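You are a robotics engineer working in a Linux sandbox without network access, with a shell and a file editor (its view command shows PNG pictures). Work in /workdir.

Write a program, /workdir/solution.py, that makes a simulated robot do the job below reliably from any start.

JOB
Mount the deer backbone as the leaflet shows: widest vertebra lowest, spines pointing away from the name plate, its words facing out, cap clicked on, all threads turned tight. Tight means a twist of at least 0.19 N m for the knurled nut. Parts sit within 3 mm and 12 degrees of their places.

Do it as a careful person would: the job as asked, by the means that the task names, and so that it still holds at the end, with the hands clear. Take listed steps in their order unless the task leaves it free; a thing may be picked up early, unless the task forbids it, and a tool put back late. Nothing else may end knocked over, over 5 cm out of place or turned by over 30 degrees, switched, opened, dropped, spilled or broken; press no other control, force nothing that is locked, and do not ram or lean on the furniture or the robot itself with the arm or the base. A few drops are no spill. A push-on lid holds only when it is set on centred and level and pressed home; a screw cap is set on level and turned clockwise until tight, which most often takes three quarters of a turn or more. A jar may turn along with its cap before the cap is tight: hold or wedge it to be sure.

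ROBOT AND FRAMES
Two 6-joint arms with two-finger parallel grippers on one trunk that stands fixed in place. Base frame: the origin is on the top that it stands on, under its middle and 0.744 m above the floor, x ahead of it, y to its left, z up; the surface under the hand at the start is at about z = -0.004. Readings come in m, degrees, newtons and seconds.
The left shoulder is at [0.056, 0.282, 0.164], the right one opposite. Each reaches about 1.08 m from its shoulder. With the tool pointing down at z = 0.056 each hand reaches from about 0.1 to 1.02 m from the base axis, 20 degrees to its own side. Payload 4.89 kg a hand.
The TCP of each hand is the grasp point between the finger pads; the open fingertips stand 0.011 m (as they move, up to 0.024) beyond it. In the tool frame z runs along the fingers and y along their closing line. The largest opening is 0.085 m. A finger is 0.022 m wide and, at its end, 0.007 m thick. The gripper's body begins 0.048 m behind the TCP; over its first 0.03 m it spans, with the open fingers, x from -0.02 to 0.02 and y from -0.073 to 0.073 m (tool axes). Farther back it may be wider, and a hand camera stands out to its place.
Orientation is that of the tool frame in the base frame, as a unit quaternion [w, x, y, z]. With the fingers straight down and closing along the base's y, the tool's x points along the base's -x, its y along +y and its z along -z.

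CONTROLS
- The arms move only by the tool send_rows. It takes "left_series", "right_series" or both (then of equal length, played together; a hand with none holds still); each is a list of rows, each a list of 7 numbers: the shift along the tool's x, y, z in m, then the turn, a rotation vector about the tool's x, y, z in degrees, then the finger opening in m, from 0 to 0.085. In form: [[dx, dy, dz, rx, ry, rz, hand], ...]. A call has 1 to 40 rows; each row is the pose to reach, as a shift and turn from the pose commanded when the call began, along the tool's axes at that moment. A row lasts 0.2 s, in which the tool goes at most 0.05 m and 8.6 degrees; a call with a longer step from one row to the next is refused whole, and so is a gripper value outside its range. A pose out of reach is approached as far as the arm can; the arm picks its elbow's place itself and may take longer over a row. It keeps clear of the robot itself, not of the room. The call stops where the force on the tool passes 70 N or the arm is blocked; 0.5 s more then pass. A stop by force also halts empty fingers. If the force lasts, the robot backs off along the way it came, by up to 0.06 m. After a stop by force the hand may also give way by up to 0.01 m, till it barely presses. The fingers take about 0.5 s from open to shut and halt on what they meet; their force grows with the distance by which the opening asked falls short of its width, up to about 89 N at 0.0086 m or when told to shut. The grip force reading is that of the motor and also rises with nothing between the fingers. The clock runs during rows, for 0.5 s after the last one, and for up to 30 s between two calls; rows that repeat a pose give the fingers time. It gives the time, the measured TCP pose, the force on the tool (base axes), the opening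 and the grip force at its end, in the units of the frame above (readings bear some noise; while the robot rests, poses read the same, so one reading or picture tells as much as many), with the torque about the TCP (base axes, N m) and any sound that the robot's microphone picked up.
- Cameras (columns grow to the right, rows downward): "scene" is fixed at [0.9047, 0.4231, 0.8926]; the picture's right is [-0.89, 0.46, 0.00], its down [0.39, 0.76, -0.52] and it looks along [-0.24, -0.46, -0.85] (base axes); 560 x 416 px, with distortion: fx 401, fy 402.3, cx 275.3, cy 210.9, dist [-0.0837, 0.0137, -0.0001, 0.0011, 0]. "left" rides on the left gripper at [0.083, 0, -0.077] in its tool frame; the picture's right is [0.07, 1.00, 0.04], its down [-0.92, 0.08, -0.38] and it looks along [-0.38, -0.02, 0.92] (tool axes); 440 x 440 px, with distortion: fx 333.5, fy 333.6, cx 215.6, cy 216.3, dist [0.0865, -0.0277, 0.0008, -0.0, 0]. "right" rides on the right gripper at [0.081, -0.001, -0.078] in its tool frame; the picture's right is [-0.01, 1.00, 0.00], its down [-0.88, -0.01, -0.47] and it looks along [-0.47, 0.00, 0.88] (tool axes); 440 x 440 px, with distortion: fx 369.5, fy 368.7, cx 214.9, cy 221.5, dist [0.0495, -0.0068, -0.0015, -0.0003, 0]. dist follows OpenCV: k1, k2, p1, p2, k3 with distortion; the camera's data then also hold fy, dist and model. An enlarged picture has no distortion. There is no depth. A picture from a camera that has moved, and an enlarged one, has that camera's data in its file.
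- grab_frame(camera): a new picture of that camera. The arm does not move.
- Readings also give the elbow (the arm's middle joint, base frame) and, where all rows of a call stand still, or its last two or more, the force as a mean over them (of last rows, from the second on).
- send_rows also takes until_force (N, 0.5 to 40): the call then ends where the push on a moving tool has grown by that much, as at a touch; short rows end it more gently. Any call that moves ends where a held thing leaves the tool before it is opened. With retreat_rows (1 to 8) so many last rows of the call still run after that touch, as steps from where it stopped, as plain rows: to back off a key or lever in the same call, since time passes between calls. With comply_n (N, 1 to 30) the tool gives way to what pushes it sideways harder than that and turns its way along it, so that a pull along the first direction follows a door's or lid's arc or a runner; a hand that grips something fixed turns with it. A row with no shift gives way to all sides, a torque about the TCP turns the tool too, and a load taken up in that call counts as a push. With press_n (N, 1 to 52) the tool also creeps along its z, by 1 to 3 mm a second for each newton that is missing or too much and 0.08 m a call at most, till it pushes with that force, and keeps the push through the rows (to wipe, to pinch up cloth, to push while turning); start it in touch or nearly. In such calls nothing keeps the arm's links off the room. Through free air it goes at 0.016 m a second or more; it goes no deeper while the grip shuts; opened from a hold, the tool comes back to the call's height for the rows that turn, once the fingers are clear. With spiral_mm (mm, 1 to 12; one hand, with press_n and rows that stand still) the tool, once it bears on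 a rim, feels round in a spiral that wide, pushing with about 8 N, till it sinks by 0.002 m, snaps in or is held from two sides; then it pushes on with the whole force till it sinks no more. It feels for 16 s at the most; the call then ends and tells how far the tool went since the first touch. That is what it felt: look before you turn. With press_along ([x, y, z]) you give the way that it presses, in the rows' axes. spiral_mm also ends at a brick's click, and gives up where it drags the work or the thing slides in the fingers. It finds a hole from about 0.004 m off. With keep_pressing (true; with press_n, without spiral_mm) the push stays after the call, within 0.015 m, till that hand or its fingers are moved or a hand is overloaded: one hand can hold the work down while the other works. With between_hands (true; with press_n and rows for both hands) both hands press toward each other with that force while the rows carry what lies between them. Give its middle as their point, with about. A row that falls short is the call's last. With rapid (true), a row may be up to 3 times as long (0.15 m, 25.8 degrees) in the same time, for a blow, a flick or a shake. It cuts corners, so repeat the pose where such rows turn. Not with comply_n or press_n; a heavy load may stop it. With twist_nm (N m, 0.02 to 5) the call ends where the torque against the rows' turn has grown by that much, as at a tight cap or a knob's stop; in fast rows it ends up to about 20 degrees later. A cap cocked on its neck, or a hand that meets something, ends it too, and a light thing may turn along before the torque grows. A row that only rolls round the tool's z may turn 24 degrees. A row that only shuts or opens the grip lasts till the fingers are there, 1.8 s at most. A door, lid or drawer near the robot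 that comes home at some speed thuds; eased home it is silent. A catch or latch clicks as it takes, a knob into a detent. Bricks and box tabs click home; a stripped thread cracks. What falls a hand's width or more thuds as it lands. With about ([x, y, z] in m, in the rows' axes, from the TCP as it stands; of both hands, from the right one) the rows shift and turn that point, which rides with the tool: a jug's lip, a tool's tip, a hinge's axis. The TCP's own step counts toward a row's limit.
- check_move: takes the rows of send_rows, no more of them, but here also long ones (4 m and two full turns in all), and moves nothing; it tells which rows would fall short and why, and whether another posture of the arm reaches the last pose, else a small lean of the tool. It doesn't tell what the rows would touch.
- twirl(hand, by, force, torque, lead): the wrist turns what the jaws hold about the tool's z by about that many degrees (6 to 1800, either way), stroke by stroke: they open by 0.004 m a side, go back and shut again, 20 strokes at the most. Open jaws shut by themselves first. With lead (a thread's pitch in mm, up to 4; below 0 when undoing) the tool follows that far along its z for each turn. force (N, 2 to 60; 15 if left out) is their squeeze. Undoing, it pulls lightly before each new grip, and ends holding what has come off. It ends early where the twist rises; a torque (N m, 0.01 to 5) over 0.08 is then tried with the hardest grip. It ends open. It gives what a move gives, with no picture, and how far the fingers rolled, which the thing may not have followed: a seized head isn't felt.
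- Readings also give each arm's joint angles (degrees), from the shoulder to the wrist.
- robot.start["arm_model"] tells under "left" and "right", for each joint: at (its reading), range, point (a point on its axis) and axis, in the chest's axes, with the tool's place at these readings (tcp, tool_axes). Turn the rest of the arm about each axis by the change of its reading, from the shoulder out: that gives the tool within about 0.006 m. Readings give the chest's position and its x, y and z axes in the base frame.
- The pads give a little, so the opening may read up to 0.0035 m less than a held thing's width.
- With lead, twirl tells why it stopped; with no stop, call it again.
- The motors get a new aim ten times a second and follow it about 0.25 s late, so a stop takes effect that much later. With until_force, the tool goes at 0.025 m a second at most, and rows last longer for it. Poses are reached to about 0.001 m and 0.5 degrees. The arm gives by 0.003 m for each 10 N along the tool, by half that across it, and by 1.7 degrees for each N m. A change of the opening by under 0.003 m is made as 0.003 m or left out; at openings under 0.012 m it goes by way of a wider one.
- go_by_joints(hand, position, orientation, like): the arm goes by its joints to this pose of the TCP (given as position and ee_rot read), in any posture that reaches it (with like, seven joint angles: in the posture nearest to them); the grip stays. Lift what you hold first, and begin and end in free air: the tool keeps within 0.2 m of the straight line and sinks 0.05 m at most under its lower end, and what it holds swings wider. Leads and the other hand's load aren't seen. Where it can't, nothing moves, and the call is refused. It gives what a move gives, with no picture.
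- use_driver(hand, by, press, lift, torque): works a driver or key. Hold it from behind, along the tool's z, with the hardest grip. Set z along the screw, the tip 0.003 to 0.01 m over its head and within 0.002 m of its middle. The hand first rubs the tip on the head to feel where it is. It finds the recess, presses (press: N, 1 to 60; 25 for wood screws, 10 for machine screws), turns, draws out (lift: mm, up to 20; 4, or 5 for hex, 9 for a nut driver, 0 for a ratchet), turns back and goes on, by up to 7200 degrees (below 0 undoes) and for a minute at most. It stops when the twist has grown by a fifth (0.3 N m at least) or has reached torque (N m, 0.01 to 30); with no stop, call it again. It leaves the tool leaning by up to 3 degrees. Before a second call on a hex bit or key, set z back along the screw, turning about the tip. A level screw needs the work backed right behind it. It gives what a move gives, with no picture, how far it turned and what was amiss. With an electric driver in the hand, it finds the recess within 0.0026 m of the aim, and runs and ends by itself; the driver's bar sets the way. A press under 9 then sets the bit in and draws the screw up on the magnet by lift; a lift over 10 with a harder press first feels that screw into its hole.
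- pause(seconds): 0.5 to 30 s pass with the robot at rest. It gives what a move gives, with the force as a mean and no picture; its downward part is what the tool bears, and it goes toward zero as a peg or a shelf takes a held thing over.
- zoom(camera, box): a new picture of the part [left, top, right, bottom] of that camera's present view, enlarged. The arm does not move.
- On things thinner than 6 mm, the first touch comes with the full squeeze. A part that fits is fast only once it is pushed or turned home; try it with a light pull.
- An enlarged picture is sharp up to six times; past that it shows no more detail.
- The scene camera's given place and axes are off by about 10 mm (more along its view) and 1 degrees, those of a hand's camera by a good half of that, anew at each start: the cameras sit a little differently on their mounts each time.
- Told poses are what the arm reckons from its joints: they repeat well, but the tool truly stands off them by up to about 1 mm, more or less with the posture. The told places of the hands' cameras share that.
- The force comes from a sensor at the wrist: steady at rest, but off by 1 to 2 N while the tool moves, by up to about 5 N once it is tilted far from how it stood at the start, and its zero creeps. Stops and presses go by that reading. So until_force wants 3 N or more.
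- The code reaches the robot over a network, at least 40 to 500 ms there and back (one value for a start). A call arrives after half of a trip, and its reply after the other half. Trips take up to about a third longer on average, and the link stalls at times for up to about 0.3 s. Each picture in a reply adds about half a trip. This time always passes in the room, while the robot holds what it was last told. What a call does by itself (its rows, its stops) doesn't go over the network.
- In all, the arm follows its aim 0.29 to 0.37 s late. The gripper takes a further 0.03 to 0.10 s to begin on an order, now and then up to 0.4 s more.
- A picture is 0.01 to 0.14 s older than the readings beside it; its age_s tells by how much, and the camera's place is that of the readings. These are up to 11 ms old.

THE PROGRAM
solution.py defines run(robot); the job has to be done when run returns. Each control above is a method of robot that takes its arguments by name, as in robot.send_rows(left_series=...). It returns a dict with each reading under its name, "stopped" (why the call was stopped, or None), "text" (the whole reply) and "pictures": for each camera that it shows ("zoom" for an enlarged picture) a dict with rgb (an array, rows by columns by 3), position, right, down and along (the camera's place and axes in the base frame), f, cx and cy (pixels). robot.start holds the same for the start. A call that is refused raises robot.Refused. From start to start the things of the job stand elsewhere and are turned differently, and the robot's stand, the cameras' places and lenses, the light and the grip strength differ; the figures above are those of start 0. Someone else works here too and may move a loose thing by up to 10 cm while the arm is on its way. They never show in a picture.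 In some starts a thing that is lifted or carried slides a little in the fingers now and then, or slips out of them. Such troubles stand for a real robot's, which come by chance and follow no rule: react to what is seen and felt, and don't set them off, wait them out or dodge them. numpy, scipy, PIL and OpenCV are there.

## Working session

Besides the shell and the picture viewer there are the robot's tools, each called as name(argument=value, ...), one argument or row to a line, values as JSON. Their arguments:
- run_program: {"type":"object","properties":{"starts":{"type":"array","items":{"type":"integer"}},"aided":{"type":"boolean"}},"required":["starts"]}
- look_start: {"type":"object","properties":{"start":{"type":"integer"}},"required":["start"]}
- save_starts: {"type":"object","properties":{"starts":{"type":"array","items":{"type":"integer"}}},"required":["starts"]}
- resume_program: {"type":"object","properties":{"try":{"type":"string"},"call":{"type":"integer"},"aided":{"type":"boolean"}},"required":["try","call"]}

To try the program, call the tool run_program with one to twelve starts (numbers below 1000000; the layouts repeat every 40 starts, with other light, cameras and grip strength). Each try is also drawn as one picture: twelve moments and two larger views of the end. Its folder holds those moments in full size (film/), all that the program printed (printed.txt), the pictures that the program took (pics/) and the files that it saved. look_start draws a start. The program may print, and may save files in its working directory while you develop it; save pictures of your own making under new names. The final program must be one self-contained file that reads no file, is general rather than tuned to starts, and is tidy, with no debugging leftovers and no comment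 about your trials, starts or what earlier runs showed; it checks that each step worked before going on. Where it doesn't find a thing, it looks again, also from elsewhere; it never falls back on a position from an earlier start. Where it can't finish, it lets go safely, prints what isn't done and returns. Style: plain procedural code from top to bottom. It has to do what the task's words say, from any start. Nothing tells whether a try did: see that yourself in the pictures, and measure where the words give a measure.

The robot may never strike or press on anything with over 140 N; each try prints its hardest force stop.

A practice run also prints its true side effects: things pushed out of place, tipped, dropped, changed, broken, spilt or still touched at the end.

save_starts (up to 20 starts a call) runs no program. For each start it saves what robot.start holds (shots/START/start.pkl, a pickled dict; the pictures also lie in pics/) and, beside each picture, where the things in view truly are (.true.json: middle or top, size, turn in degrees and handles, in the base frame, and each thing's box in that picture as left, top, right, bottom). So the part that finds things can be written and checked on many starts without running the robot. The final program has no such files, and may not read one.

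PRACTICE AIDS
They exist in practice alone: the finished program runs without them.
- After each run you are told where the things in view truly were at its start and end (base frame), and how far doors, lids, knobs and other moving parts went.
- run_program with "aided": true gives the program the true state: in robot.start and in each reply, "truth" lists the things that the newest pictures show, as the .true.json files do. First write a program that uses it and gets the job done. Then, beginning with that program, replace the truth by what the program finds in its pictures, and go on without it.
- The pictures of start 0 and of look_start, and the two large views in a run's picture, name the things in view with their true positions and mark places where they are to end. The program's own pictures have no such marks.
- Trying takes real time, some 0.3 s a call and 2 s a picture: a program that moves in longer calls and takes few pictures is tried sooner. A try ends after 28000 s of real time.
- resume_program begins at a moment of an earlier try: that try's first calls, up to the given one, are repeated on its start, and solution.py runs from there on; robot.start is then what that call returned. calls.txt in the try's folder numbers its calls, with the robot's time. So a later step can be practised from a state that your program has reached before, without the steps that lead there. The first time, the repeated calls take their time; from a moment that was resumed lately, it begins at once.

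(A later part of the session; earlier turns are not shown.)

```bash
        hindrance = [np.mean([hinders(near, each['hand'], each['poses']) for near in nearby]) for each in [plan] + later if each]
        if not hinders(pose, plan['hand'], plan['poses']):
            options.append((3 * hindrance[0] + sum(hindrance) + apart(pose, leaflet['pose'])[0], pose))
    least = min(0.01, leaflet_room(leaflet['pose'], cloud) - 2 * MM)
    for _, pose in sorted(options, key=lambda option: option[0]):
        path = leaflet_path(pose)
        if all(leaflet_room(step, cloud) > least for step in path) and len(leaflet_grip(path)[2]) > 0.4 * len(path):
            return move_leaflet(pose)
    raise Trouble('the leaflet is in the way, and there is no other place for it')


E
cat > src/j_work.py <<'E'
# ---------------------------------------------------------------- picking up and setting down

SQUEEZE = 5 * MM


def is_holding(hand):
    return opening(hand) > state['gap'][hand] + 1.5 * MM


def view_radius(part):
    return max(size(part)) / 2 + 0.02


def look_closely(hand, part, azimuth):
    """Find the part anew from above, and the board's edge if it lies near."""
    point, radius = centre(part), view_radius(part) + 0.005
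    state['gap'][hand] = WIDE_OPEN
    view = look(hand, point, radius, 0.23, (0,), (azimuth,)) or look(hand, point, radius, 0.23) or look(hand, point, radius, 0.42)
    if view is None:
        raise Trouble(f"the hand cannot get over the {part['name']}")
    if beyond_board(point) > -0.02:
        things['board']['pose'] = refit_board([take(hand)], 0.004)
    lose(part)
    note(recognise([part['kind']], view, project(view, point), 0.025))
    if part['pose'] is None:
        raise Trouble(f"the {part['name']} is not where it was")
    return view


def measure_hold(hand, part, guess):
    """The part's pose in the tool's frame, from a picture of it between the fingers."""
    radius = max(size(part)[0 if part['kind'] == 'plate' else 1:]) / 2 + 0.013
    view = take(hand, centre(part, tool(hand) @ guess), radius)
    view['told'] = inverse(view['tool']) @ view['told']
    pose, support = fit(part, guess, [view], (3 * MM, 1 * MM, 2 * MM, 6, 8, 6), 0.007)
    pose, support = fit(part, pose, [view], (3 * MM, 1 * MM, 2 * MM, 6, 8, 6))
    if support[0] < 0.35:
        raise Trouble(f"the {part['name']} is not between the fingers")
    if part['name'] in STACK and np.degrees(np.linalg.norm(pose[:3, 2] - guess[:3, 2])) < 2:
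        level = shift(*(centre(part, pose) - centre(part, guess))) @ guess
        pose, support = fit(part, level, [view], (2 * MM, 1 * MM, 1 * MM, 0, 0, 6))
    return pose


def pick_up(hand, part, grasp, top_view):
    """Take the part and lift it. Gives its pose in the tool's frame."""
    state['gap'][hand] = grasp['gap']
    travel_to(hand, above(part['pose'] @ grasp['pose'], 0.06))
    pose, support = settle(part, part['pose'], [top_view, take(hand, centre(part), view_radius(part))], 0.004)
    if support[1] < 0.4:
        lose(part)
        raise Trouble(f"the {part['name']} is not where it was")
    part['pose'], goal = pose, pose @ grasp['pose']
    if clearance(hand, goal, grasp['gap'], obstacles(part['name'])) < 0.3 * MM or floor_room(part, pose, grasp) < 0.3 * MM:
        raise Trouble(f"there is no room for the fingers round the {part['name']}")
    pinpoint(hand, above(goal, 0.035))
    slide(hand, above(goal, 5 * MM), 0.004, until_force=4)['stopped'] or slide(hand, goal, 0.0015, until_force=4)
    if apart(tool(hand), goal)[0] > 3 * MM:
        raise Trouble(f"the fingers met something on their way to the {part['name']}")
    expected = inverse(tool(hand)) @ pose
    held = measure_hold(hand, part, expected)
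    if np.linalg.norm(centre(part, held) - centre(part, expected)) > 4 * MM:
        raise Trouble(f"the {part['name']} has moved")
    set_gap(hand, grasp['width'] - SQUEEZE)
    if not is_holding(hand) or opening(hand) > grasp['width'] + 3 * MM:
        raise Trouble(f"the fingers did not close on the {part['name']} properly")
    held = shift(y=-centre(part, held)[1] + centre(part, inverse(grasp['pose']))[1]) @ held
    points = cloud_of(part, held)[:, :3]
    state['load'][hand] = np.array([points.min(0), points.max(0)])
    lose(part)
    if slide(hand, above(goal, 0.06), 0.015)['stopped'] or not is_holding(hand):
        raise Trouble(f"the {part['name']} did not come along")
    return held


def let_go(hand, gap, rise):
    set_gap(hand, gap)
    state['load'][hand] = None
    slide(hand, above(state['aim'][hand], rise), 0.02)


def set_down(hand, part, grasp, held, rest):
    travel_to(hand, shift(z=0.04) @ rest @ inverse(held))
    held = measure_hold(hand, part, held)
    goal = rest @ inverse(held)
    slide(hand, shift(z=4 * MM) @ goal, 0.005, until_force=4)
    slide(hand, shift(z=-4 * MM) @ goal, 0.6 * MM, until_force=3)
    put(part, rest)
    let_go(hand, grasp['gap'], 0.06)


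def set_aside(hand, part, grasp):
    """Put a part that could not be mounted back on the board."""
    cloud = obstacles()
    rests = [rest for place in free_rests(part, tool(hand)[:3, 3]) for rest in place
             if strain(hand, picking_poses(rest, grasp), grasp['gap'], cloud) < 3]
    if not rests:
        raise Trouble(f"there is no place to put the {part['name']} down")
    set_down(hand, part, grasp, inverse(grasp['pose']), min(rests, key=lambda rest: effort(hand, rest @ grasp['pose'])))


# ---------------------------------------------------------------- mounting

def measure_stand(hand, point, radius, others=()):
    """Fit the stand to pictures of its slate and of the place that matters now, which has the last word."""
    stand, others = things['stand'], on_stand() + list(others)
    pose = upright([*stand['pose'][:2, 3], state['stand_z'][hand]], heading(stand['pose'][:3, 0]))
    views = [take(hand, point, radius), take(hand, pose[:3, 3] + 0.02 * EZ, 0.1)]
    pose, support = fit(stand, pose, views, (5 * MM, 5 * MM, 0.4 * MM, 0, 0, 4), 0.01, others)
    if support.max() < 0.4:
        lose(stand)
        raise Trouble('the stand is not where it was')
    pose, support = fit(stand, pose, views[:1], (1 * MM, 1 * MM, 0.3 * MM, 0, 0, 0.3), 0.0, others)
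    put(stand, pose)


def measure_nut(hand, others=()):
    """Place the stand by the nut on its rod. Gives how far the nut is above its seat."""
    nut, stand = things['nut'], things['stand']
    view = take(hand, rod_tip() - 0.012 * EZ, 0.032)
    pose, support = fit(nut, nut['pose'], [view], (2 * MM, 2 * MM, 2 * MM, 0, 0, 0), 0.008, [(stand, stand['pose']), *others])
    if support[0] < 0.3:
        lose(stand)
        raise Trouble('the stand is not where it was')
    offset = pose[:3, 3] - nut['pose'][:3, 3]
    put(stand, shift(*offset[:2]) @ stand['pose'])
    return offset[2]


def line_up(hand, part, held, spin):
    """Measure the part in the hand and its goal. Gives the tool's pose at the entry, and the part's in the tool."""
    held, rise = measure_hold(hand, part, held), 0.0
    in_hand = [(part, tool(hand) @ held)]
    if part['kind'] == 'cap':
        rise = measure_nut(hand, in_hand)
    elif part['kind'] == 'plate':
        measure_stand(hand, (things['stand']['pose'] @ entry(part))[:3, 3], 0.05, in_hand)
    else:
        measure_stand(hand, rod_tip() - 0.015 * EZ, 0.025, in_hand)
    return shift(z=rise) @ things['stand']['pose'] @ entry(part) @ turn(EZ, spin) @ inverse(held), held


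def insert(hand, part, held, spin):
    """Bring the part over the rod or the slot and take it down, feeling for the opening if it doesn't go in at once."""
    for x, y in ((0, 0), (0, 0), (0, 1), (0, -1), (1, 0), (-1, 0)):
        travel_to(hand, spying(part, things['stand']['pose'] @ entry(part) @ turn(EZ, spin) @ inverse(held)))
        goal, held = line_up(hand, part, held, spin)
        goal = shift(*things['stand']['pose'][:3, :2] @ [x, y] * (0.9 if part['kind'] == 'plate' else 1.5) * MM) @ goal
        way = way_down(part, inverse(held))
        slide(hand, shift(z=0.012) @ goal, 0.015)
        pinpoint(hand, shift(z=2.5 * MM) @ goal)
        if not slide(hand, shift(z=-6 * MM) @ goal, 0.8 * MM, until_force=3.5)['stopped']:
            slide(hand, shift(z=-way - 2 * MM * (part['name'] not in STACK)) @ goal, min(3 * MM, way / 9), until_force=5)
        depth = goal[2, 3] - tool(hand)[2, 3]
        if not is_holding(hand):
            raise Trouble(f"the {part['name']} slipped from the fingers")
        if depth > 4 * MM:
            before, held = held, measure_hold(hand, part, held)
            depth -= (tool(hand) @ held)[2, 3] - (tool(hand) @ before)[2, 3]
            if depth > min(0.6 * way, 0.02) and apart(before, held)[1] < 12:
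                return depth
        slide(hand, shift(z=goal[2, 3] + 0.012 - tool(hand)[2, 3]) @ state['aim'][hand], 0.005)
    raise Trouble(f"the {part['name']} would not go on")


def check_seat(hand, part):
    """How far a part is above its seat, and how well it is seen there."""
    stand, pose = things['stand'], things['stand']['pose'] @ seat(part)
    view = take(hand, centre(part, pose), view_radius(part))
    found, support = fit(part, pose, [view], (0.7 * MM, 0.7 * MM, 3 * MM, 1, 1, 4), 0.004, [(stand, stand['pose'])])
    return found[2, 3] - pose[2, 3], support[0]


def try_mounting(part):
    """One try at a part. It may only get as far as a better place on the board."""
    if things['stand']['pose'] is None:
        search('stand')
    if part['pose'] is None:
        search(part['name'])
    plan = make_plan(part)
    hand = plan['hand']
    clear_leaflet(plan)
    if hand not in state['stand_z']:
        calibrate(hand)
    view = look_closely(hand, part, heading(plan['poses'][0][:3, 0]))
    plan = make_plan(part)
    grasp = plan['grasp']
    if plan['hand'] != hand or hinders(things['leaflet']['pose'], hand, plan['poses']):
        return
    try:
        held = pick_up(hand, part, grasp, view)
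        if 'rest' in plan:
            return set_down(hand, part, grasp, held, plan['rest'])
        depth = insert(hand, part, held, plan['spin'])
    except Trouble:
        part['failed'].append((hand, grasp['pose']))
        if state['load'][hand] is not None and is_holding(hand):
            set_aside(hand, part, grasp)
        else:
            if state['load'][hand] is not None:
                lose(part, tool(hand)[:3, 3])
            let_go(hand, grasp['gap'], 0.06)
        raise
    let_go(hand, grasp['gap'], depth + 0.02)
    part['mounted'], part['pose'] = True, things['stand']['pose'] @ seat(part)
    check_seat(hand, part)


def persist(step, done, tries=7):
    """Repeat a step till it has worked."""
    trouble = 'it did not work out'
    for _ in range(tries):
        try:
            step()
        except Trouble as error:
            trouble = str(error)
            print('Trying again:', trouble)
        if done():
            return
    raise Trouble(trouble)


# ---------------------------------------------------------------- tightening the nut and clicking the cap on

def over_rod(hand, z, roll):
    return rolled_pose(hand, np.r_[rod_tip()[:2], z], -EZ, roll)


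def hover_over_rod(gap, height, roll):
    """Bring the nearest hand that can work there over the rod, and measure the stand. Gives that hand."""
    if things['stand']['pose'] is None:
        search('stand')
    for hand in sorted(state['stand_z'], key=lambda hand: np.linalg.norm(tool(hand)[:3, 3] - rod_tip())):
        state['gap'][hand] = WIDE_OPEN
        if not hinders(things['leaflet']['pose'], hand, [over_rod(hand, rod_tip()[2], 0)]) and travel(
                hand, [over_rod(hand, rod_tip()[2] + height, roll)]):
            measure_stand(hand, rod_tip() - 0.015 * EZ, 0.025)
            state['gap'][hand] = gap
            return hand
    raise Trouble('no hand can get over the rod')


def twist(hand):
    return state['read'][hand + '_ft_torque'][2]


def bear_down(hand, newtons, free_force, way):
    """Press down till the hand pushes so hard, has sunk this way or hears a click. Tells whether it heard one."""
    floor = tool(hand)[2, 3] - way
    for _ in range(60):
        missing = newtons - (force(hand)[2] - free_force)
        if missing < 1 or tool(hand)[2, 3] < floor:
            break
        if 'click' in str(slide(hand, shift(z=-np.clip(0.3 * missing, 0.8, 2.0) * MM) @ state['aim'][hand]).get('heard')):
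            return True
    return False


def tighten_nut():
    """Spin the nut down stroke by stroke, then bear on it, so that the stand stays put, and turn it tight."""
    nut, end = things['nut'], ROLL_LIMIT - 7
    width = size(nut)[0]
    hand = hover_over_rod(width + 9 * MM, 0.045, -end)
    z = things['stand']['pose'][2, 3] + seat(nut)[2, 3] + 4 * MM + fingertip(width)
    try:
        pinpoint(hand, over_rod(hand, z + 0.025, -end))
        if slide(hand, over_rod(hand, z, -end), 0.004, until_force=4)['stopped']:
            raise Trouble('the fingers met something on their way to the nut')
        for _ in range(16):
            pinpoint(hand, over_rod(hand, z, -end))
            set_gap(hand, width - 4 * MM)
            if not is_holding(hand):
                raise Trouble('the nut is not between the fingers')
            seated = roll_by(hand, 2 * end, twist_nm=0.1)['stopped']
            set_gap(hand, width + 9 * MM)
            roll_by(hand, -end - wrist_roll(hand, tool(hand)))
            if seated:
                break
        free_force, free_twist = force(hand)[2], twist(hand)
        set_gap(hand, width - 8 * MM)
        level = state['aim'][hand][2, 3]
        bear_down(hand, 18, free_force, 3 * MM)
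        twists = [0.0]
        while len(twists) < 50 and min(twists[-2:]) < TIGHT:
            roll_by(hand, 6 if twists[-1] < TIGHT else 2)
            twists.append(abs(twist(hand) - free_twist))
        roll_by(hand, -1)
        slide(hand, shift(z=level - state['aim'][hand][2, 3]) @ state['aim'][hand], 0.003)
    finally:
        let_go(hand, width + 0.02, 0.045)
    nut['tight'] = min(twists[-2:]) >= TIGHT and abs(measure_nut(hand)) < 2.5 * MM
    lose(things['stand'])


def click_cap():
    """Press the cap home with the tip of a shut finger."""
    cap = things['cap']
    hand = hover_over_rod(0.0, 0.06, 0)
    measure_nut(hand, [(cap, cap['pose'])])
    top = cap['pose'][2, 3] + size(cap)[2] + fingertip(0)
    set_gap(hand, 0.0)
    pinpoint(hand, over_rod(hand, top + 8 * MM, 0) @ shift(y=3.5 * MM))
    free_force = force(hand)[2]
    slide(hand, shift(z=-0.02) @ state['aim'][hand], 1.5 * MM, until_force=4)
    cap['clicked'] = bear_down(hand, 58, free_force, 0.012)
    bear_down(hand, 15, free_force, 2 * MM)
    slide(hand, over_rod(hand, top + 0.03, 0) @ shift(y=3.5 * MM), 0.008)
    set_gap(hand, WIDE_OPEN)
    check_seat(hand, cap)


# ---------------------------------------------------------------- the job

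def run(robot):
    wake_up(robot)
    try:
        survey()
        for part in map(things.get, PARTS):
            persist(lambda: try_mounting(part), lambda: part['mounted'])
            if part['kind'] == 'nut':
                persist(tighten_nut, lambda: part.get('tight'), 3)
            if part['kind'] == 'cap':
                persist(click_cap, lambda: part.get('clicked'), 2)
    except Trouble as trouble:
        print('Giving up:', trouble)
    try:
        if 'home' in things['leaflet']:
            move_leaflet(things['leaflet']['home'])
    except Trouble as trouble:
        print('The leaflet is not back in its place:', trouble)
    print('Not mounted:', [name for name in PARTS if not things[name]['mounted']])
E
python - <<'E'
s=open('/workdir/src/b_things.py').read()
s=s.replace("SLOT_Y, SLOT_TOP, SLOT_FLOOR = -42.3 * MM, 29.2 * MM, 21.5 * MM\n","""SLOT_Y, SLOT_TOP, SLOT_FLOOR = -42.3 * MM, 29.2 * MM, 21.5 * MM
NUT_THREAD = 6 * MM  # the last of the nut's way, which it has to be turned
CAP_LOOSE = 7 * MM  # how far the cap goes on before it has to be pressed
TIGHT = 0.28  # N m; 0.19 is asked for
""")
open('/workdir/src/b_things.py','w').write(s)
s=open('/workdir/src/c_arm.py').read()
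s=s.replace("for swing in (-20, 0, 25, 50, 75)]","for swing in WAITING_SWINGS]").replace("WIDE_OPEN = 0.085\n","WIDE_OPEN = 0.085\nWAITING_SWINGS = (-20, 0, 25, 50, 75)\n")
open('/workdir/src/c_arm.py','w').write(s)
E
grep -h "held" runs/011_start{4,5}/printed.txt | head -30; grep -rh "HEARD" runs/*/printed.txt | head -3; grep -h -i "thud" runs/004_start0/printed.txt | head -2
```

```text
   HEARD thud 387.6
right t=33.1 p=[ 0.4977 -0.0719  0.2123] err=[0.1 0.1 0.1] rot=[ 0.01 -0.11 -0.11] F=[-0.5, -0.4, 0.4] T=[0.05, -0.06, 0.0] gap=0.0716 gf=0.0 stop=None ['heardthud']
right t=77.4 p=[ 0.4967 -0.0732  0.2347] err=[-0.9  0.4 -0.3] rot=[-0.11 -0.01  0.25] F=[-0.4, -0.1, 0.7] T=[0.02, -0.05, 0.01] gap=0.0727 gf=0.0 stop=None ['heardthud']
```

```bash
cd /workdir && ls && wc -l src/*.py
```

```text
dev.py
ds.py
exp
mock.py
mont.py
old
opt.py
pics
runs
shots
solution.py
src
start0
tmp
  103 src/a_base.py
  190 src/b_things.py
  305 src/c_arm.py
   67 src/d_look.py
  174 src/e_fit.py
  172 src/f_find.py
  203 src/g_survey.py
  163 src/h_plan.py
  112 src/i_leaflet.py
  331 src/j_work.py
 1820 total
```

```bash
cd /workdir && cat src/a_base.py src/b_things.py src/c_arm.py
```

```text
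import functools
import itertools

import cv2
import numpy as np
from numpy.lib.stride_tricks import sliding_window_view
from scipy import ndimage
from scipy.spatial import ConvexHull
from scipy.spatial.distance import cdist
from scipy.spatial.transform import Rotation

HANDS = ('left', 'right')
OTHER = {'left': 'right', 'right': 'left'}
SIDE = {'left': 1.0, 'right': -1.0}
EX, EY, EZ = np.eye(3)
MM = 0.001

# What the program has learnt so far: the robot's readings and calibration, and the things by name.
state = {}
things = {}


class Trouble(Exception):
    """A step did not work out."""


# ---------------------------------------------------------------- geometry

def frame(rotation=np.eye(3), position=(0, 0, 0)):
    pose = np.eye(4)
    pose[:3, :3], pose[:3, 3] = rotation, position
    return pose


def shift(x=0.0, y=0.0, z=0.0):
    return frame(position=(x, y, z))


def turn(axis, degrees):
    return frame(cv2.Rodrigues(np.asarray(axis, float) * np.radians(degrees))[0])


def inverse(pose):
    return frame(pose[:3, :3].T, -pose[:3, :3].T @ pose[:3, 3])


def carry(pose, points):
    return np.asarray(points) @ pose[:3, :3].T + pose[:3, 3]


def unit(vector):
    return vector / np.maximum(np.linalg.norm(vector, axis=-1, keepdims=True), 1e-12)


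def cross(a, b):
    return np.array([a[1] * b[2] - a[2] * b[1], a[2] * b[0] - a[0] * b[2], a[0] * b[1] - a[1] * b[0]])


def wrap(degrees):
    return (degrees + 180) % 360 - 180


def heading(vector):
    return np.degrees(np.arctan2(vector[1], vector[0]))


def lean(axis):
    """Degrees between a direction and straight up."""
    return np.degrees(np.arccos(np.clip(axis[2], -1, 1)))


def turn_vector(pose):
    return Rotation.from_matrix(pose[:3, :3]).as_rotvec(degrees=True)


def apart(a, b):
    """Distance in m and angle in degrees between two poses."""
    return np.linalg.norm(a[:3, 3] - b[:3, 3]), np.linalg.norm(turn_vector(inverse(a) @ b))


def upright(position, yaw=0.0):
    return shift(*position) @ turn(EZ, yaw)


def hand_down(position, azimuth, tilt=0.0):
    """Fingers down, camera on the side of the azimuth. A positive tilt swings the camera up over the fingers."""
    return upright(position, azimuth) @ turn(EX, 180) @ turn(EY, tilt)


def line(a, b, step):
    a, b = np.array(a, float), np.array(b, float)
    return np.linspace(a, b, max(2, int(np.ceil(np.linalg.norm(b - a) / step)) + 1))


def balls(points, radius):
    """A cloud: points, each with a radius."""
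    return np.c_[points, np.full(len(points), radius)]


def cloud_distance(a, b):
    return (cdist(a[:, :3], b[:, :3]) - a[:, 3:] - b[:, 3]).min()


# ---------------------------------------------------------------- the things' shapes
# A shape is made of convex solids and of marks: loops on or just under a face, such as the rim of a bore.
# Sizes are nominal, in mm; the kit's true scale is measured on the stand. A part's frame lies at the lower end of
# its bore, z along the bore. Assembled, all frames share the stand's axes: spines along +y, slot and words toward -y.

BOARD_THICKNESS = 9 * MM
COLLAR_TOP, ROD_TOP = 30.5 * MM, 251.2 * MM
SLOT_Y, SLOT_TOP, SLOT_FLOOR = -42.3 * MM, 29.2 * MM, 21.5 * MM
NUT_THREAD = 6 * MM  # the last of the nut's way, which it has to be turned
CAP_LOOSE = 7 * MM  # how far the cap goes on before it has to be pressed
TIGHT = 0.28  # N m; 0.19 is asked for


def ring(radius, z, count=32):
    angles = np.arange(count) * 2 * np.pi / count
    return np.c_[radius * np.cos(angles), radius * np.sin(angles), np.full(count, z)]


def rectangle(width, depth, z, y=0):
    return np.array([[i * width / 2, y + j * depth / 2, z] for i, j in ((-1, -1), (1, -1), (1, 1), (-1, 1))])


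def block(width, depth, bottom, top, y=0):
    return np.vstack([rectangle(width, depth, bottom, y), rectangle(width, depth, top, y)])


def lathe(*profile):
    return np.vstack([ring(radius, z) for radius, z in profile])


def ball(centre, radii):
    return np.vstack([ring(np.cos(rise), np.sin(rise), 10) for rise in np.radians([-72, -36, 0, 36, 72])]) * radii + centre


def post(x, y, z, radius, half_height):
    """An upright spindle. The hull of two of them is a blade."""
    return np.vstack([ring(radius * girth, z + half_height * rise, 6)
                      for girth, rise in ((0.4, -1), (1, -0.6), (1, 0.6), (0.4, 1))]) + [x, y, 0]


def stand_shape():
    slate, collar, shoulder, top = 20.16, 30.50, 221.31, 251.19
    slot_y, slot_top, rod, tip, lip = -42.30, 29.24, 5.90, 2.51, 2.08
    solids = [block(147, 107.87, 0, slate), block(70.71, 13.61, slate, slot_top, slot_y),
              lathe((19.7, slate), (19.7, 24.69), (13.27, collar)),
              np.vstack([block(rod, rod, collar, shoulder), rectangle(3, 3, 223.11)]),
              lathe((tip, 220), (tip, top - 1), (tip - 0.5, top - 0.3), (1.2, top))]
    width, depth = 59.80, 3.41
    marks = [(rectangle(width + lip, depth + lip, slot_top, slot_y), EZ, 0), (rectangle(width, depth, slot_top - 1.01, slot_y), EZ, 1.5)]
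    return solids, marks


def disc_shape():
    radius, height, bore, rim = 12.31, 5.90, 4.55, 5.59
    marks = [(ring(rim, height), EZ, 0), (ring(bore, height - 1), EZ, 1), (ring(rim, 0), -EZ, 0), (ring(bore, 1), -EZ, 1)]
    return [lathe((radius, 0), (radius, height))], marks


def nut_shape():
    radius, face, boss, height, bore, rim = 13.79, 12.88, 3.71, 13.63, 2.77, 3.05
    wheel = lathe((face, boss), (radius, boss + 1), (radius, height - 1), (face, height))
    marks = [(ring(rim, height), EZ, 0), (ring(bore, height - 0.5), EZ, 1), (ring(rim, 0), -EZ, 0)]
    return [wheel, lathe((8.5, 0), (8.5, boss))], marks


def cap_shape():
    solid = lathe((6.63, 0), (7.30, 5), (7.31, 9), (6.73, 13), (4.01, 17), (0.5, 18.73))
    return [solid], [(ring(3.78, 0), -EZ, 0), (ring(2.74, 1), -EZ, 1)]


def plate_shape():
    label = rectangle(55.17, 20.75, -1.5, 19.43)[:, [0, 2, 1]]
    return [block(58.43, 2.96, 0, 31.4)], [(label, -EY, 0)]


def holder_shape():
    return [block(70.7, 13.6, 0, 9)], []


def bone_shape(rank):
    height, reach, length = 29.42 - 0.98 * rank, 60.91 - 7.36 * rank, 39.07 + 0.97 * rank
    radius, face, waist, level = 13.51, 12.82, 9.21, height / 2
    body = [lathe((face, 0), (radius, 1.5), (radius, 3), (waist, 8)), lathe((waist, 2), (waist, height - 2)),
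            lathe((waist, height - 8), (radius, height - 3), (radius, height - 1.5), (face, height))]
    elbow = post(0.57 * reach + 4.31, -0.43, level - 0.22, 1.77, 4.81)
    corner, fork = post(8.54, 17.43, level + 0.11, 2.87, 7.55), post(0, 25.20, level + 0.92, 2.47, 6.85)
    half = [np.vstack([post(10, 4.86, level - 0.22, 3.12, 1.43), elbow]),
            np.vstack([elbow, post(reach, -7.81, level + 2.60, 1.45, 5.97)]),
            np.vstack([post(9.53, 8, level + 0.56, 1.87, 7.63), corner]), np.vstack([corner, fork]),
            ball([12.25, 21.05, level + 7.48], [3.94, 3.44, 3.54]), ball([6.53, 24.50, level - 7.31], [2.90, 2.51, 4.12])]
    spine = np.vstack([post(0, 25, level + 0.45, 2.07, 7.25), post(0, length, level + 0.80, 2.22, 7.58)])
    marks = [(rectangle(side, side, z), normal, depth) for side, depth in ((9.84, 0), (6.17, 1.5))
             for z, normal in ((height - depth, EZ), (depth, -EZ))]
    return body + half + [solid * [-1, 1, 1] for solid in half] + [spine], marks


def leaflet_shape():
    return [np.vstack([rectangle(420.00, 1, 1), rectangle(420.00, 1, 263.00, 150.00)])], []


def board_shape():
    return [block(823.5, 303.7, -0.1, 0)], []


def pedestal_shape():
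    return [lathe((9, -8), (9, 0))], []


# For each kind: its shape, how closely that follows the real thing, and the spacing of its obstacle points.
KINDS = {'stand': (stand_shape, 0.6 * MM, 8 * MM), 'bone': (bone_shape, 0.7 * MM, 5 * MM),
         'disc': (disc_shape, 0.4 * MM, 5 * MM), 'nut': (nut_shape, 0.5 * MM, 5 * MM),
         'cap': (cap_shape, 0.4 * MM, 4 * MM), 'plate': (plate_shape, 0.5 * MM, 6 * MM),
         'holder': (holder_shape, 0.6 * MM, 7 * MM), 'pedestal': (pedestal_shape, 0.6 * MM, 7 * MM),
         'leaflet': (leaflet_shape, 5 * MM, 20 * MM), 'board': (board_shape, 3 * MM, 50 * MM)}


def surface_points(triangles, spacing):
    points = [triangles.reshape(-1, 3)]
    for a, b, c in triangles[np.ptp(triangles, axis=1).max(1) > spacing]:
        points += [line(a, point, spacing / 2) for point in line(b, c, spacing / 2)]
    points = np.vstack(points)
    return points[np.unique(np.floor(points / spacing), axis=0, return_index=True)[1]]


@functools.cache
def shape(kind, *rank):
    """A shape's corners, the planes of its faces, its edges with their two faces each, and its marks."""
    builder, grain, spacing = KINDS[kind]
    solids, marks = builder(*rank)
    planes, firsts, edges, sides, triangles = [], [], [], [], []
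    for solid in solids:
        hull = ConvexHull(solid * MM)
        firsts.append(len(planes))
        for face, (corners, neighbours) in enumerate(zip(hull.simplices, hull.neighbors)):
            for corner, neighbour in enumerate(neighbours):
                if face < neighbour and hull.equations[face, :3] @ hull.equations[neighbour, :3] < 0.99999:
                    edges.append(hull.points[np.delete(corners, corner)])
                    sides.append((len(planes) + face, len(planes) + neighbour))
        planes.extend(hull.equations)
        triangles.extend(hull.points[hull.simplices])
    planes, sides, corners = np.array(planes), np.array(sides), np.vstack(solids) * MM
    low, high = corners.min(0), corners.max(0)
    bend = (planes[sides[:, 0], :3] * planes[sides[:, 1], :3]).sum(1)
    return {'corners': corners, 'planes': planes, 'firsts': firsts, 'edges': np.array(edges), 'sides': sides,
            'creases': (bend < 0.8) & (kind != 'bone'), 'size': high - low, 'middle': (low + high) / 2, 'grain': grain,
            'marks': [(np.stack([loop, np.roll(loop, 1, 0)], 1) * MM, normal, depth * MM) for loop, normal, depth in marks],
            'cloud': surface_points(np.array(triangles), spacing)}


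def shape_of(thing):
    return shape('bone', thing['rank']) if thing['kind'] == 'bone' else shape(thing['kind'])


def scale_of(thing):
    return 1.0 if thing['kind'] == 'leaflet' else state['scale']


def size(thing):
    return shape_of(thing)['size'] * scale_of(thing)


def middle(thing):
    """The middle of a thing's bounding box, in its own frame."""
    return shape_of(thing)['middle'] * scale_of(thing)


def centre(thing, pose=None):
    return carry(thing['pose'] if pose is None else pose, middle(thing))


def cloud_of(thing, pose):
    return balls(carry(pose, shape_of(thing)['cloud'] * scale_of(thing)), 0.0)


def placed(*but):
    """The things whose places are known, but for the board and those named."""
    return [thing for name, thing in things.items() if thing['pose'] is not None and name not in ('board', *but)]


def beyond_board(points):
    """How far outside the board's outline the points lie; below zero within it."""
    board = things['board']
    return (np.abs(carry(inverse(board['pose']), points)[..., :2]) - size(board)[:2] / 2).max(-1)


def ground(points, margin=0.0):
    """The height of the board or, beside it, of the table under the points."""
    return state['board_z'] - BOARD_THICKNESS * (beyond_board(points) > margin)


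# ---------------------------------------------------------------- the arms' shape

UPPER_ARM, FOREARM, WRIST_LINK, WRIST_OFFSET, TOOL_LENGTH = 0.425, 0.392, 0.1, 0.134, 0.242
LINK_RADII = np.array([0.062, 0.056, 0.056, 0.046, 0.046, 0.046, 0.043])
ROLL_LIMIT = 171.0
WIDE_OPEN = 0.085
WAITING_SWINGS = (-20, 0, 25, 50, 75)


def fingertip(gap):
    """How far the fingertips stand beyond the TCP at this opening."""
    return np.sqrt(0.057 ** 2 - (gap / 2 - 0.006) ** 2) - 0.033


def wrist_axes(hand, position, pointing):
    """The arm's outward direction, its pitch axis and the direction of its last link."""
    reach = position - TOOL_LENGTH * pointing - state['shoulder'][hand]
    swing = np.arctan2(reach[1], reach[0]) + SIDE[hand] * np.arcsin(min(1, WRIST_OFFSET / np.hypot(*reach[:2])))
    outward = np.array([np.cos(swing), np.sin(swing), 0])
    pitch = np.array([-outward[1], outward[0], 0])
    return outward, pitch, unit(cross(pointing, pitch))


def wrist_roll(hand, pose):
    link = wrist_axes(hand, pose[:3, 3], pose[:3, 2])[2]
    return np.degrees(np.arctan2(link @ pose[:3, 1], -link @ pose[:3, 0]))


def rolled_pose(hand, position, pointing, roll):
    link = wrist_axes(hand, position, pointing)[2]
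    return frame(np.column_stack([-link, cross(link, pointing), pointing]), position) @ turn(EZ, roll)


def arm_links(hand, pose, strict=True):
    """The ends of the arm's links at this tool pose; None where the posture is out of reach or awkward."""
    position, pointing = pose[:3, 3], pose[:3, 2]
    outward, pitch, link = wrist_axes(hand, position, pointing)
    base, inward = state['shoulder'][hand], -SIDE[hand] * pitch
    wrist = position - TOOL_LENGTH * pointing
    knuckle = wrist - WRIST_LINK * link
    out, up = (knuckle - base) @ outward, knuckle[2] - base[2]
    span = np.hypot(out, up)
    rise = np.arctan2(up, out) + np.arccos(min(1, (UPPER_ARM ** 2 + span ** 2 - FOREARM ** 2) / (2 * UPPER_ARM * span)))
    elbow = base + UPPER_ARM * (np.cos(rise) * outward + np.sin(rise) * EZ)
    forearm_end = knuckle - WRIST_OFFSET * inward
    fore = forearm_end - elbow
    bend = wrap(heading((link @ outward, link[2])) - heading((fore @ outward, fore[2])))
    if strict and (not 0.17 < span < 0.8 or abs(pointing @ pitch) > 0.93 or not -125 < bend < 165
                   or (wrist - base) @ outward < 0.2 or abs(wrist_roll(hand, pose)) > ROLL_LIMIT):
        return None
    return np.array([[base, base + 0.14 * inward], [base + 0.138 * inward, elbow + 0.138 * inward],
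                     [elbow, elbow + 0.14 * inward], [elbow, forearm_end], [forearm_end, knuckle],
                     [knuckle - 0.02 * link, wrist], [wrist - 0.02 * pointing, position - 0.125 * pointing]])


def hand_boxes(gap):
    """The gripper as boxes in the tool frame: low corner and high corner."""
    tip, half = fingertip(gap), gap / 2
    finger = np.array([[[-0.011, half, tip - 0.02], [0.011, half + 0.0075, tip]],
                       [[-0.011, half, tip - 0.04], [0.011, half + 0.015, tip - 0.018]],
                       [[-0.02, half, tip - 0.07], [0.02, half + 0.034, tip - 0.035]],
                       [[-0.02, half, -0.085], [0.02, max(0.066, half + 0.032), tip - 0.055]]])
    mirrored = finger.copy()
    mirrored[:, :, 1] = -finger[:, ::-1, 1]
    body = [[[-0.02, -0.04, -0.09], [0.02, 0.04, -0.048]], [[-0.062, -0.03, -0.135], [0.04, 0.03, -0.078]],
            [[0.04, -0.02, -0.125], [0.112, 0.02, -0.066]]]
    return np.concatenate([finger, mirrored, body])


def box_corners(boxes):
    return np.array([[box[i, 0], box[j, 1], box[k, 2]] for box in boxes for i in (0, 1) for j in (0, 1) for k in (0, 1)])


def box_distance(points, boxes):
    outside = np.maximum(np.maximum(boxes[:, None, 0] - points, points - boxes[:, None, 1]), 0)
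    return np.sqrt((outside ** 2).sum(-1))


def link_distance(points, links):
    start, along = links[:, None, 0], links[:, None, 1] - links[:, None, 0]
    share = np.clip(((points - start) * along).sum(-1) / (along ** 2).sum(-1), 0, 1)
    return np.sqrt(((points - start - share[..., None] * along) ** 2).sum(-1))


def arm_cloud(hand, pose):
    links = [balls(line(a, b, 0.02), radius) for (a, b), radius in zip(arm_links(hand, pose, strict=False), LINK_RADII)]
    return np.vstack(links + [balls(carry(pose, box_corners(hand_boxes(WIDE_OPEN))), 0.012)])


def obstacles(*but):
    """A cloud of the things, but for those named, and of the robot's pole and the feet of its arms."""
    fixed = [balls(line([0, 0, 0], [0, 0, 0.8], 0.03), 0.058)]
    for shoulder in state['shoulder'].values():
        foot = shoulder * [1, 1, 0]
        fixed += [balls(line(foot, shoulder, 0.03), 0.075), balls(foot + rectangle(0.13, 0.13, 0), 0.022)]
    return np.vstack(fixed + [cloud_of(thing, thing['pose']) for thing in placed(*but)])


def clearance(hand, pose, gap, cloud, load=None):
    """Free room round the fingers at this pose. The bulkier parts of the robot count as nearer than they are.

    The upper arm counts only where it all but touches a thing, since the leaflet may stand right before a shoulder.
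    """
    links = arm_links(hand, pose)
    if links is None:
        return -1.0
    points, radii = cloud[:, :3], cloud[:, 3]
    high = points[:, 2] + radii > min(0.08, links[2:, :, 2].min() - 0.09)
    rooms = link_distance(points[high], links) - LINK_RADII[:, None] - radii[high] - 0.008
    graze = rooms[:2, radii[high] == 0].min(initial=1)
    boxes = hand_boxes(gap)
    margins = np.array([0, 0, 0.002, 0.004] * 2 + [0.004] * 3)
    corners = carry(pose, box_corners(boxes[margins > 0]))
    room = min(rooms[2:].min(initial=1), graze if graze < 0 else 1,
               (link_distance(corners, links[:4]) - LINK_RADII[:4, None]).min() - 0.01,
               corners[:, 2].min() - state['board_z'] - 0.005,
               (links[3:, :, 2] - LINK_RADII[3:, None]).min() - state['board_z'] - 0.02)
    if load is not None:
        boxes, margins = np.concatenate([boxes, [load]]), np.r_[margins, 0]
    local = carry(inverse(pose), points)
    near = (np.abs(local - [0.025, 0, -0.04]) - radii[:, None]).max(1) < 0.13
    return min(room, (box_distance(local[near], boxes) - margins[:, None] - radii[near]).min(initial=1))


# ---------------------------------------------------------------- moving

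def call(name, **arguments):
    try:
        reply = getattr(state['robot'], name)(**arguments)
    except state['robot'].Refused as refusal:
        raise Trouble(f'the robot refused a call: {refusal}')
    state['read'].update({key: value for key, value in reply.items() if key.startswith(HANDS)})
    return reply


def tool(hand):
    w, x, y, z = state['read'][hand + '_ee_rot']
    return frame(Rotation.from_quat([x, y, z, w]).as_matrix(), state['read'][hand + '_position'])


def opening(hand):
    return state['read'][hand + '_finger_gap']


def force(hand):
    return np.array(state['read'][hand + '_wrist_force'])


def between(hand, a, b, step=0.045, angle=7.5):
    """Poses from a to b: straight in position, and with the wrist never rolled past its limit."""
    rolls = wrist_roll(hand, a), wrist_roll(hand, b)
    count = int(np.ceil(max(apart(a, b)[0] / step, apart(a, b)[1] / angle, 1)))
    for _ in range(6):
        poses = [rolled_pose(hand, a[:3, 3] * (1 - s) + b[:3, 3] * s, unit(a[:3, 2] * (1 - s) + b[:3, 2] * s),
                             rolls[0] * (1 - s) + rolls[1] * s) for s in np.arange(count + 1) / count]
        cosine = min((np.sum(p[:3, :3] * q[:3, :3]) - 1) / 2 for p, q in zip(poses, poses[1:]))
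        sharpest = np.degrees(np.arccos(np.clip(cosine, -1, 1)))
        if sharpest < angle + 0.8:
            return poses[1:]
        count = min(int(np.ceil(count * sharpest / angle)), 120)
    return None


def play(hand, poses, **options):
    """Send the tool through these poses, one row each. Ends at the first stop."""
    while True:
        back = inverse(state['aim'][hand])
        rows = []
        for pose in poses[:40]:
            rotation = turn_vector(back @ pose)
            if rows and np.linalg.norm(rotation) > 165:
                break
            rows.append([*map(float, (back @ pose)[:3, 3]), *map(float, rotation), float(state['gap'][hand])])
        reply = call('send_rows', **{hand + '_series': rows}, **options)
        miss = inverse(poses[len(rows) - 1]) @ tool(hand)
        halfway = shift(*miss[:3, 3] / 2) @ turn(turn_vector(miss), 0.5)
        state['aim'][hand] = tool(hand) if reply['stopped'] else poses[len(rows) - 1] @ halfway
        poses = poses[len(rows):]
        if reply['stopped'] or not poses:
            return reply


def slide(hand, goal, step=0.045, **options):
    """Move straight to the goal, without a search for a free way."""
    poses = between(hand, state['aim'][hand], goal, step)
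    if poses is None:
        raise Trouble('the wrist cannot follow a straight move')
    return play(hand, poses, **options)


def pinpoint(hand, goal):
    """Move straight to the goal and make up for what the arm falls short of it."""
    slide(hand, goal, 0.008)
    for _ in range(4):
        miss = goal[:3, 3] - tool(hand)[:3, 3]
        if not 0.25 * MM < np.linalg.norm(miss[:2]) < 4 * MM:
            break
        slide(hand, shift(*miss) @ state['aim'][hand])


def exits(hand, pose, height):
    """Ways out of a pose, each a list of stations. One of them rises to the given height."""
    roll, foot = wrist_roll(hand, pose), state['shoulder'][hand][:2]

    def raised(z, reach=0.78, pointing=pose[:3, 2], start=pose):
        outward = start[:2, 3] - foot
        place = foot + unit(outward) * min(reach, np.linalg.norm(outward))
        return rolled_pose(hand, np.r_[place, max(z, start[2, 3])], pointing, roll)

    top, back = state['board_z'] + 0.33, pose @ shift(z=-0.08)
    drawn_in = raised(top + 0.08, 0.4, -EZ)
    return [[], [raised(height, 1)], [raised(top)], [raised(top + 0.08, 0.72)], [raised(top, pointing=-EZ)], [drawn_in],
            [raised(top), drawn_in], [back, raised(top, start=back)], [back, raised(top, pointing=-EZ, start=back)]]


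def find_way(hand, goal):
    """Poses that lead to the goal clear of everything known; None if there are none."""
    start, other, load = state['aim'][hand], OTHER[hand], state['load'][hand]
    cloud = np.vstack([obstacles(), arm_cloud(other, tool(other))])
    gap = max(state['gap'][hand], min(WIDE_OPEN, opening(hand)))
    ends = [clearance(hand, pose, gap, cloud, load) for pose in (start, goal)]

    def free(stations):
        for a, b in zip(stations, stations[1:]):
            for pose in between(hand, a, b, 0.02, 8) or [None]:
                if pose is None or clearance(hand, pose, gap, cloud, load) < min(0.02, *(
                        room - 0.002 + (0.1 if room > -1 else 10) * np.linalg.norm(pose[:2, 3] - end[:2, 3])
                        for room, end in zip(ends, (start, goal)))):
                    return False
        return True

    outs, ins = ([[end] + way for way in exits(hand, end, height) if free([end] + way)]
                 for end, height in ((start, goal[2, 3]), (goal, start[2, 3])))
    routes = [(out + way[::-1], [out[-1], way[-1]]) for out in outs for way in ins]
    routes.sort(key=lambda route: sum(effort(hand, b, a) + 0.1 for a, b in zip(route[0], route[0][1:])))
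    for stations, crossing in routes:
        legs = [between(hand, a, b) for a, b in zip(stations, stations[1:])]
        if None not in legs and free(crossing):
            return [pose for leg in legs for pose in leg]
    return None


def effort(hand, goal, start=None):
    """About how many rows it takes to get to the goal."""
    start = state['aim'][hand] if start is None else start
    distance, angle = apart(start, goal)
    return max(distance / 0.045, angle / 7.5, abs(wrist_roll(hand, goal) - wrist_roll(hand, start)) / 7.5)


def go(hand, goal):
    """Move to the goal along a free way. Tells whether there was one."""
    way = find_way(hand, goal)
    if way is None:
        return False
    reply = play(hand, way + way[-1:])
    if reply['stopped']:
        raise Trouble(reply['stopped'])
    if apart(tool(hand), goal)[0] > 0.01:
        state['aim'][hand] = tool(hand)
        raise Trouble('the arm fell short of its goal')
    return True


def waiting_pose(hand, swing, roll=0.0, height=0.22):
    """The arm drawn in, and swung out to its own side by so many degrees."""
    offset = carry(turn(EZ, SIDE[hand] * swing), [0.3, -SIDE[hand] * WRIST_OFFSET, height])
    return rolled_pose(hand, state['shoulder'][hand] + offset, -EZ, roll)


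def make_way(hand, coming, sweep=None):
    """Let the idle arm wait well clear of the coming cloud, and just clear of the sweep. Tells whether it can."""
    roll, cloud = np.clip(wrist_roll(hand, tool(hand)), -100, 100), obstacles() if sweep is None else sweep
    poses = [waiting_pose(hand, swing, roll) for swing in WAITING_SWINGS]
    rooms = [(min(0.09, cloud_distance(arm_cloud(hand, pose), coming)), pose) for pose in poses
             if clearance(hand, pose, WIDE_OPEN, cloud) > 0]
    rooms.sort(key=lambda entry: 0.001 * effort(hand, entry[1]) - entry[0])
    return any(apart(tool(hand), pose)[0] < 0.01 or go(hand, pose) for room, pose in rooms if room > 0.02)


def travel(hand, goals, room=0.001):
    """Go to the first of the goals that is free and can be reached. Tells whether there was one."""
    cloud = obstacles()
    free = (goal for goal in goals if clearance(hand, goal, state['gap'][hand], cloud, state['load'][hand]) > room)
    return any(make_way(OTHER[hand], arm_cloud(hand, goal)) and go(hand, goal) for goal in itertools.islice(free, 5))


def travel_to(hand, goal):
    if not travel(hand, [goal]):
        raise Trouble('there is no free way for the arm')


def set_gap(hand, gap):
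    state['gap'][hand] = float(np.clip(gap, 0, WIDE_OPEN))
    return play(hand, [state['aim'][hand]])


def roll_by(hand, degrees, **options):
    """Roll the tool about its own axis."""
    count, before = max(1, int(np.ceil(abs(degrees) / 24))), wrist_roll(hand, tool(hand))
    rows = [[0, 0, 0, 0, 0, float(degrees * min(k + 1, count) / count), state['gap'][hand]] for k in range(count + 2)]
    reply = call('send_rows', **{hand + '_series': rows}, **options)
    state['aim'][hand] = state['aim'][hand] @ turn(EZ, wrist_roll(hand, tool(hand)) - before if reply['stopped'] else degrees)
    return reply
```

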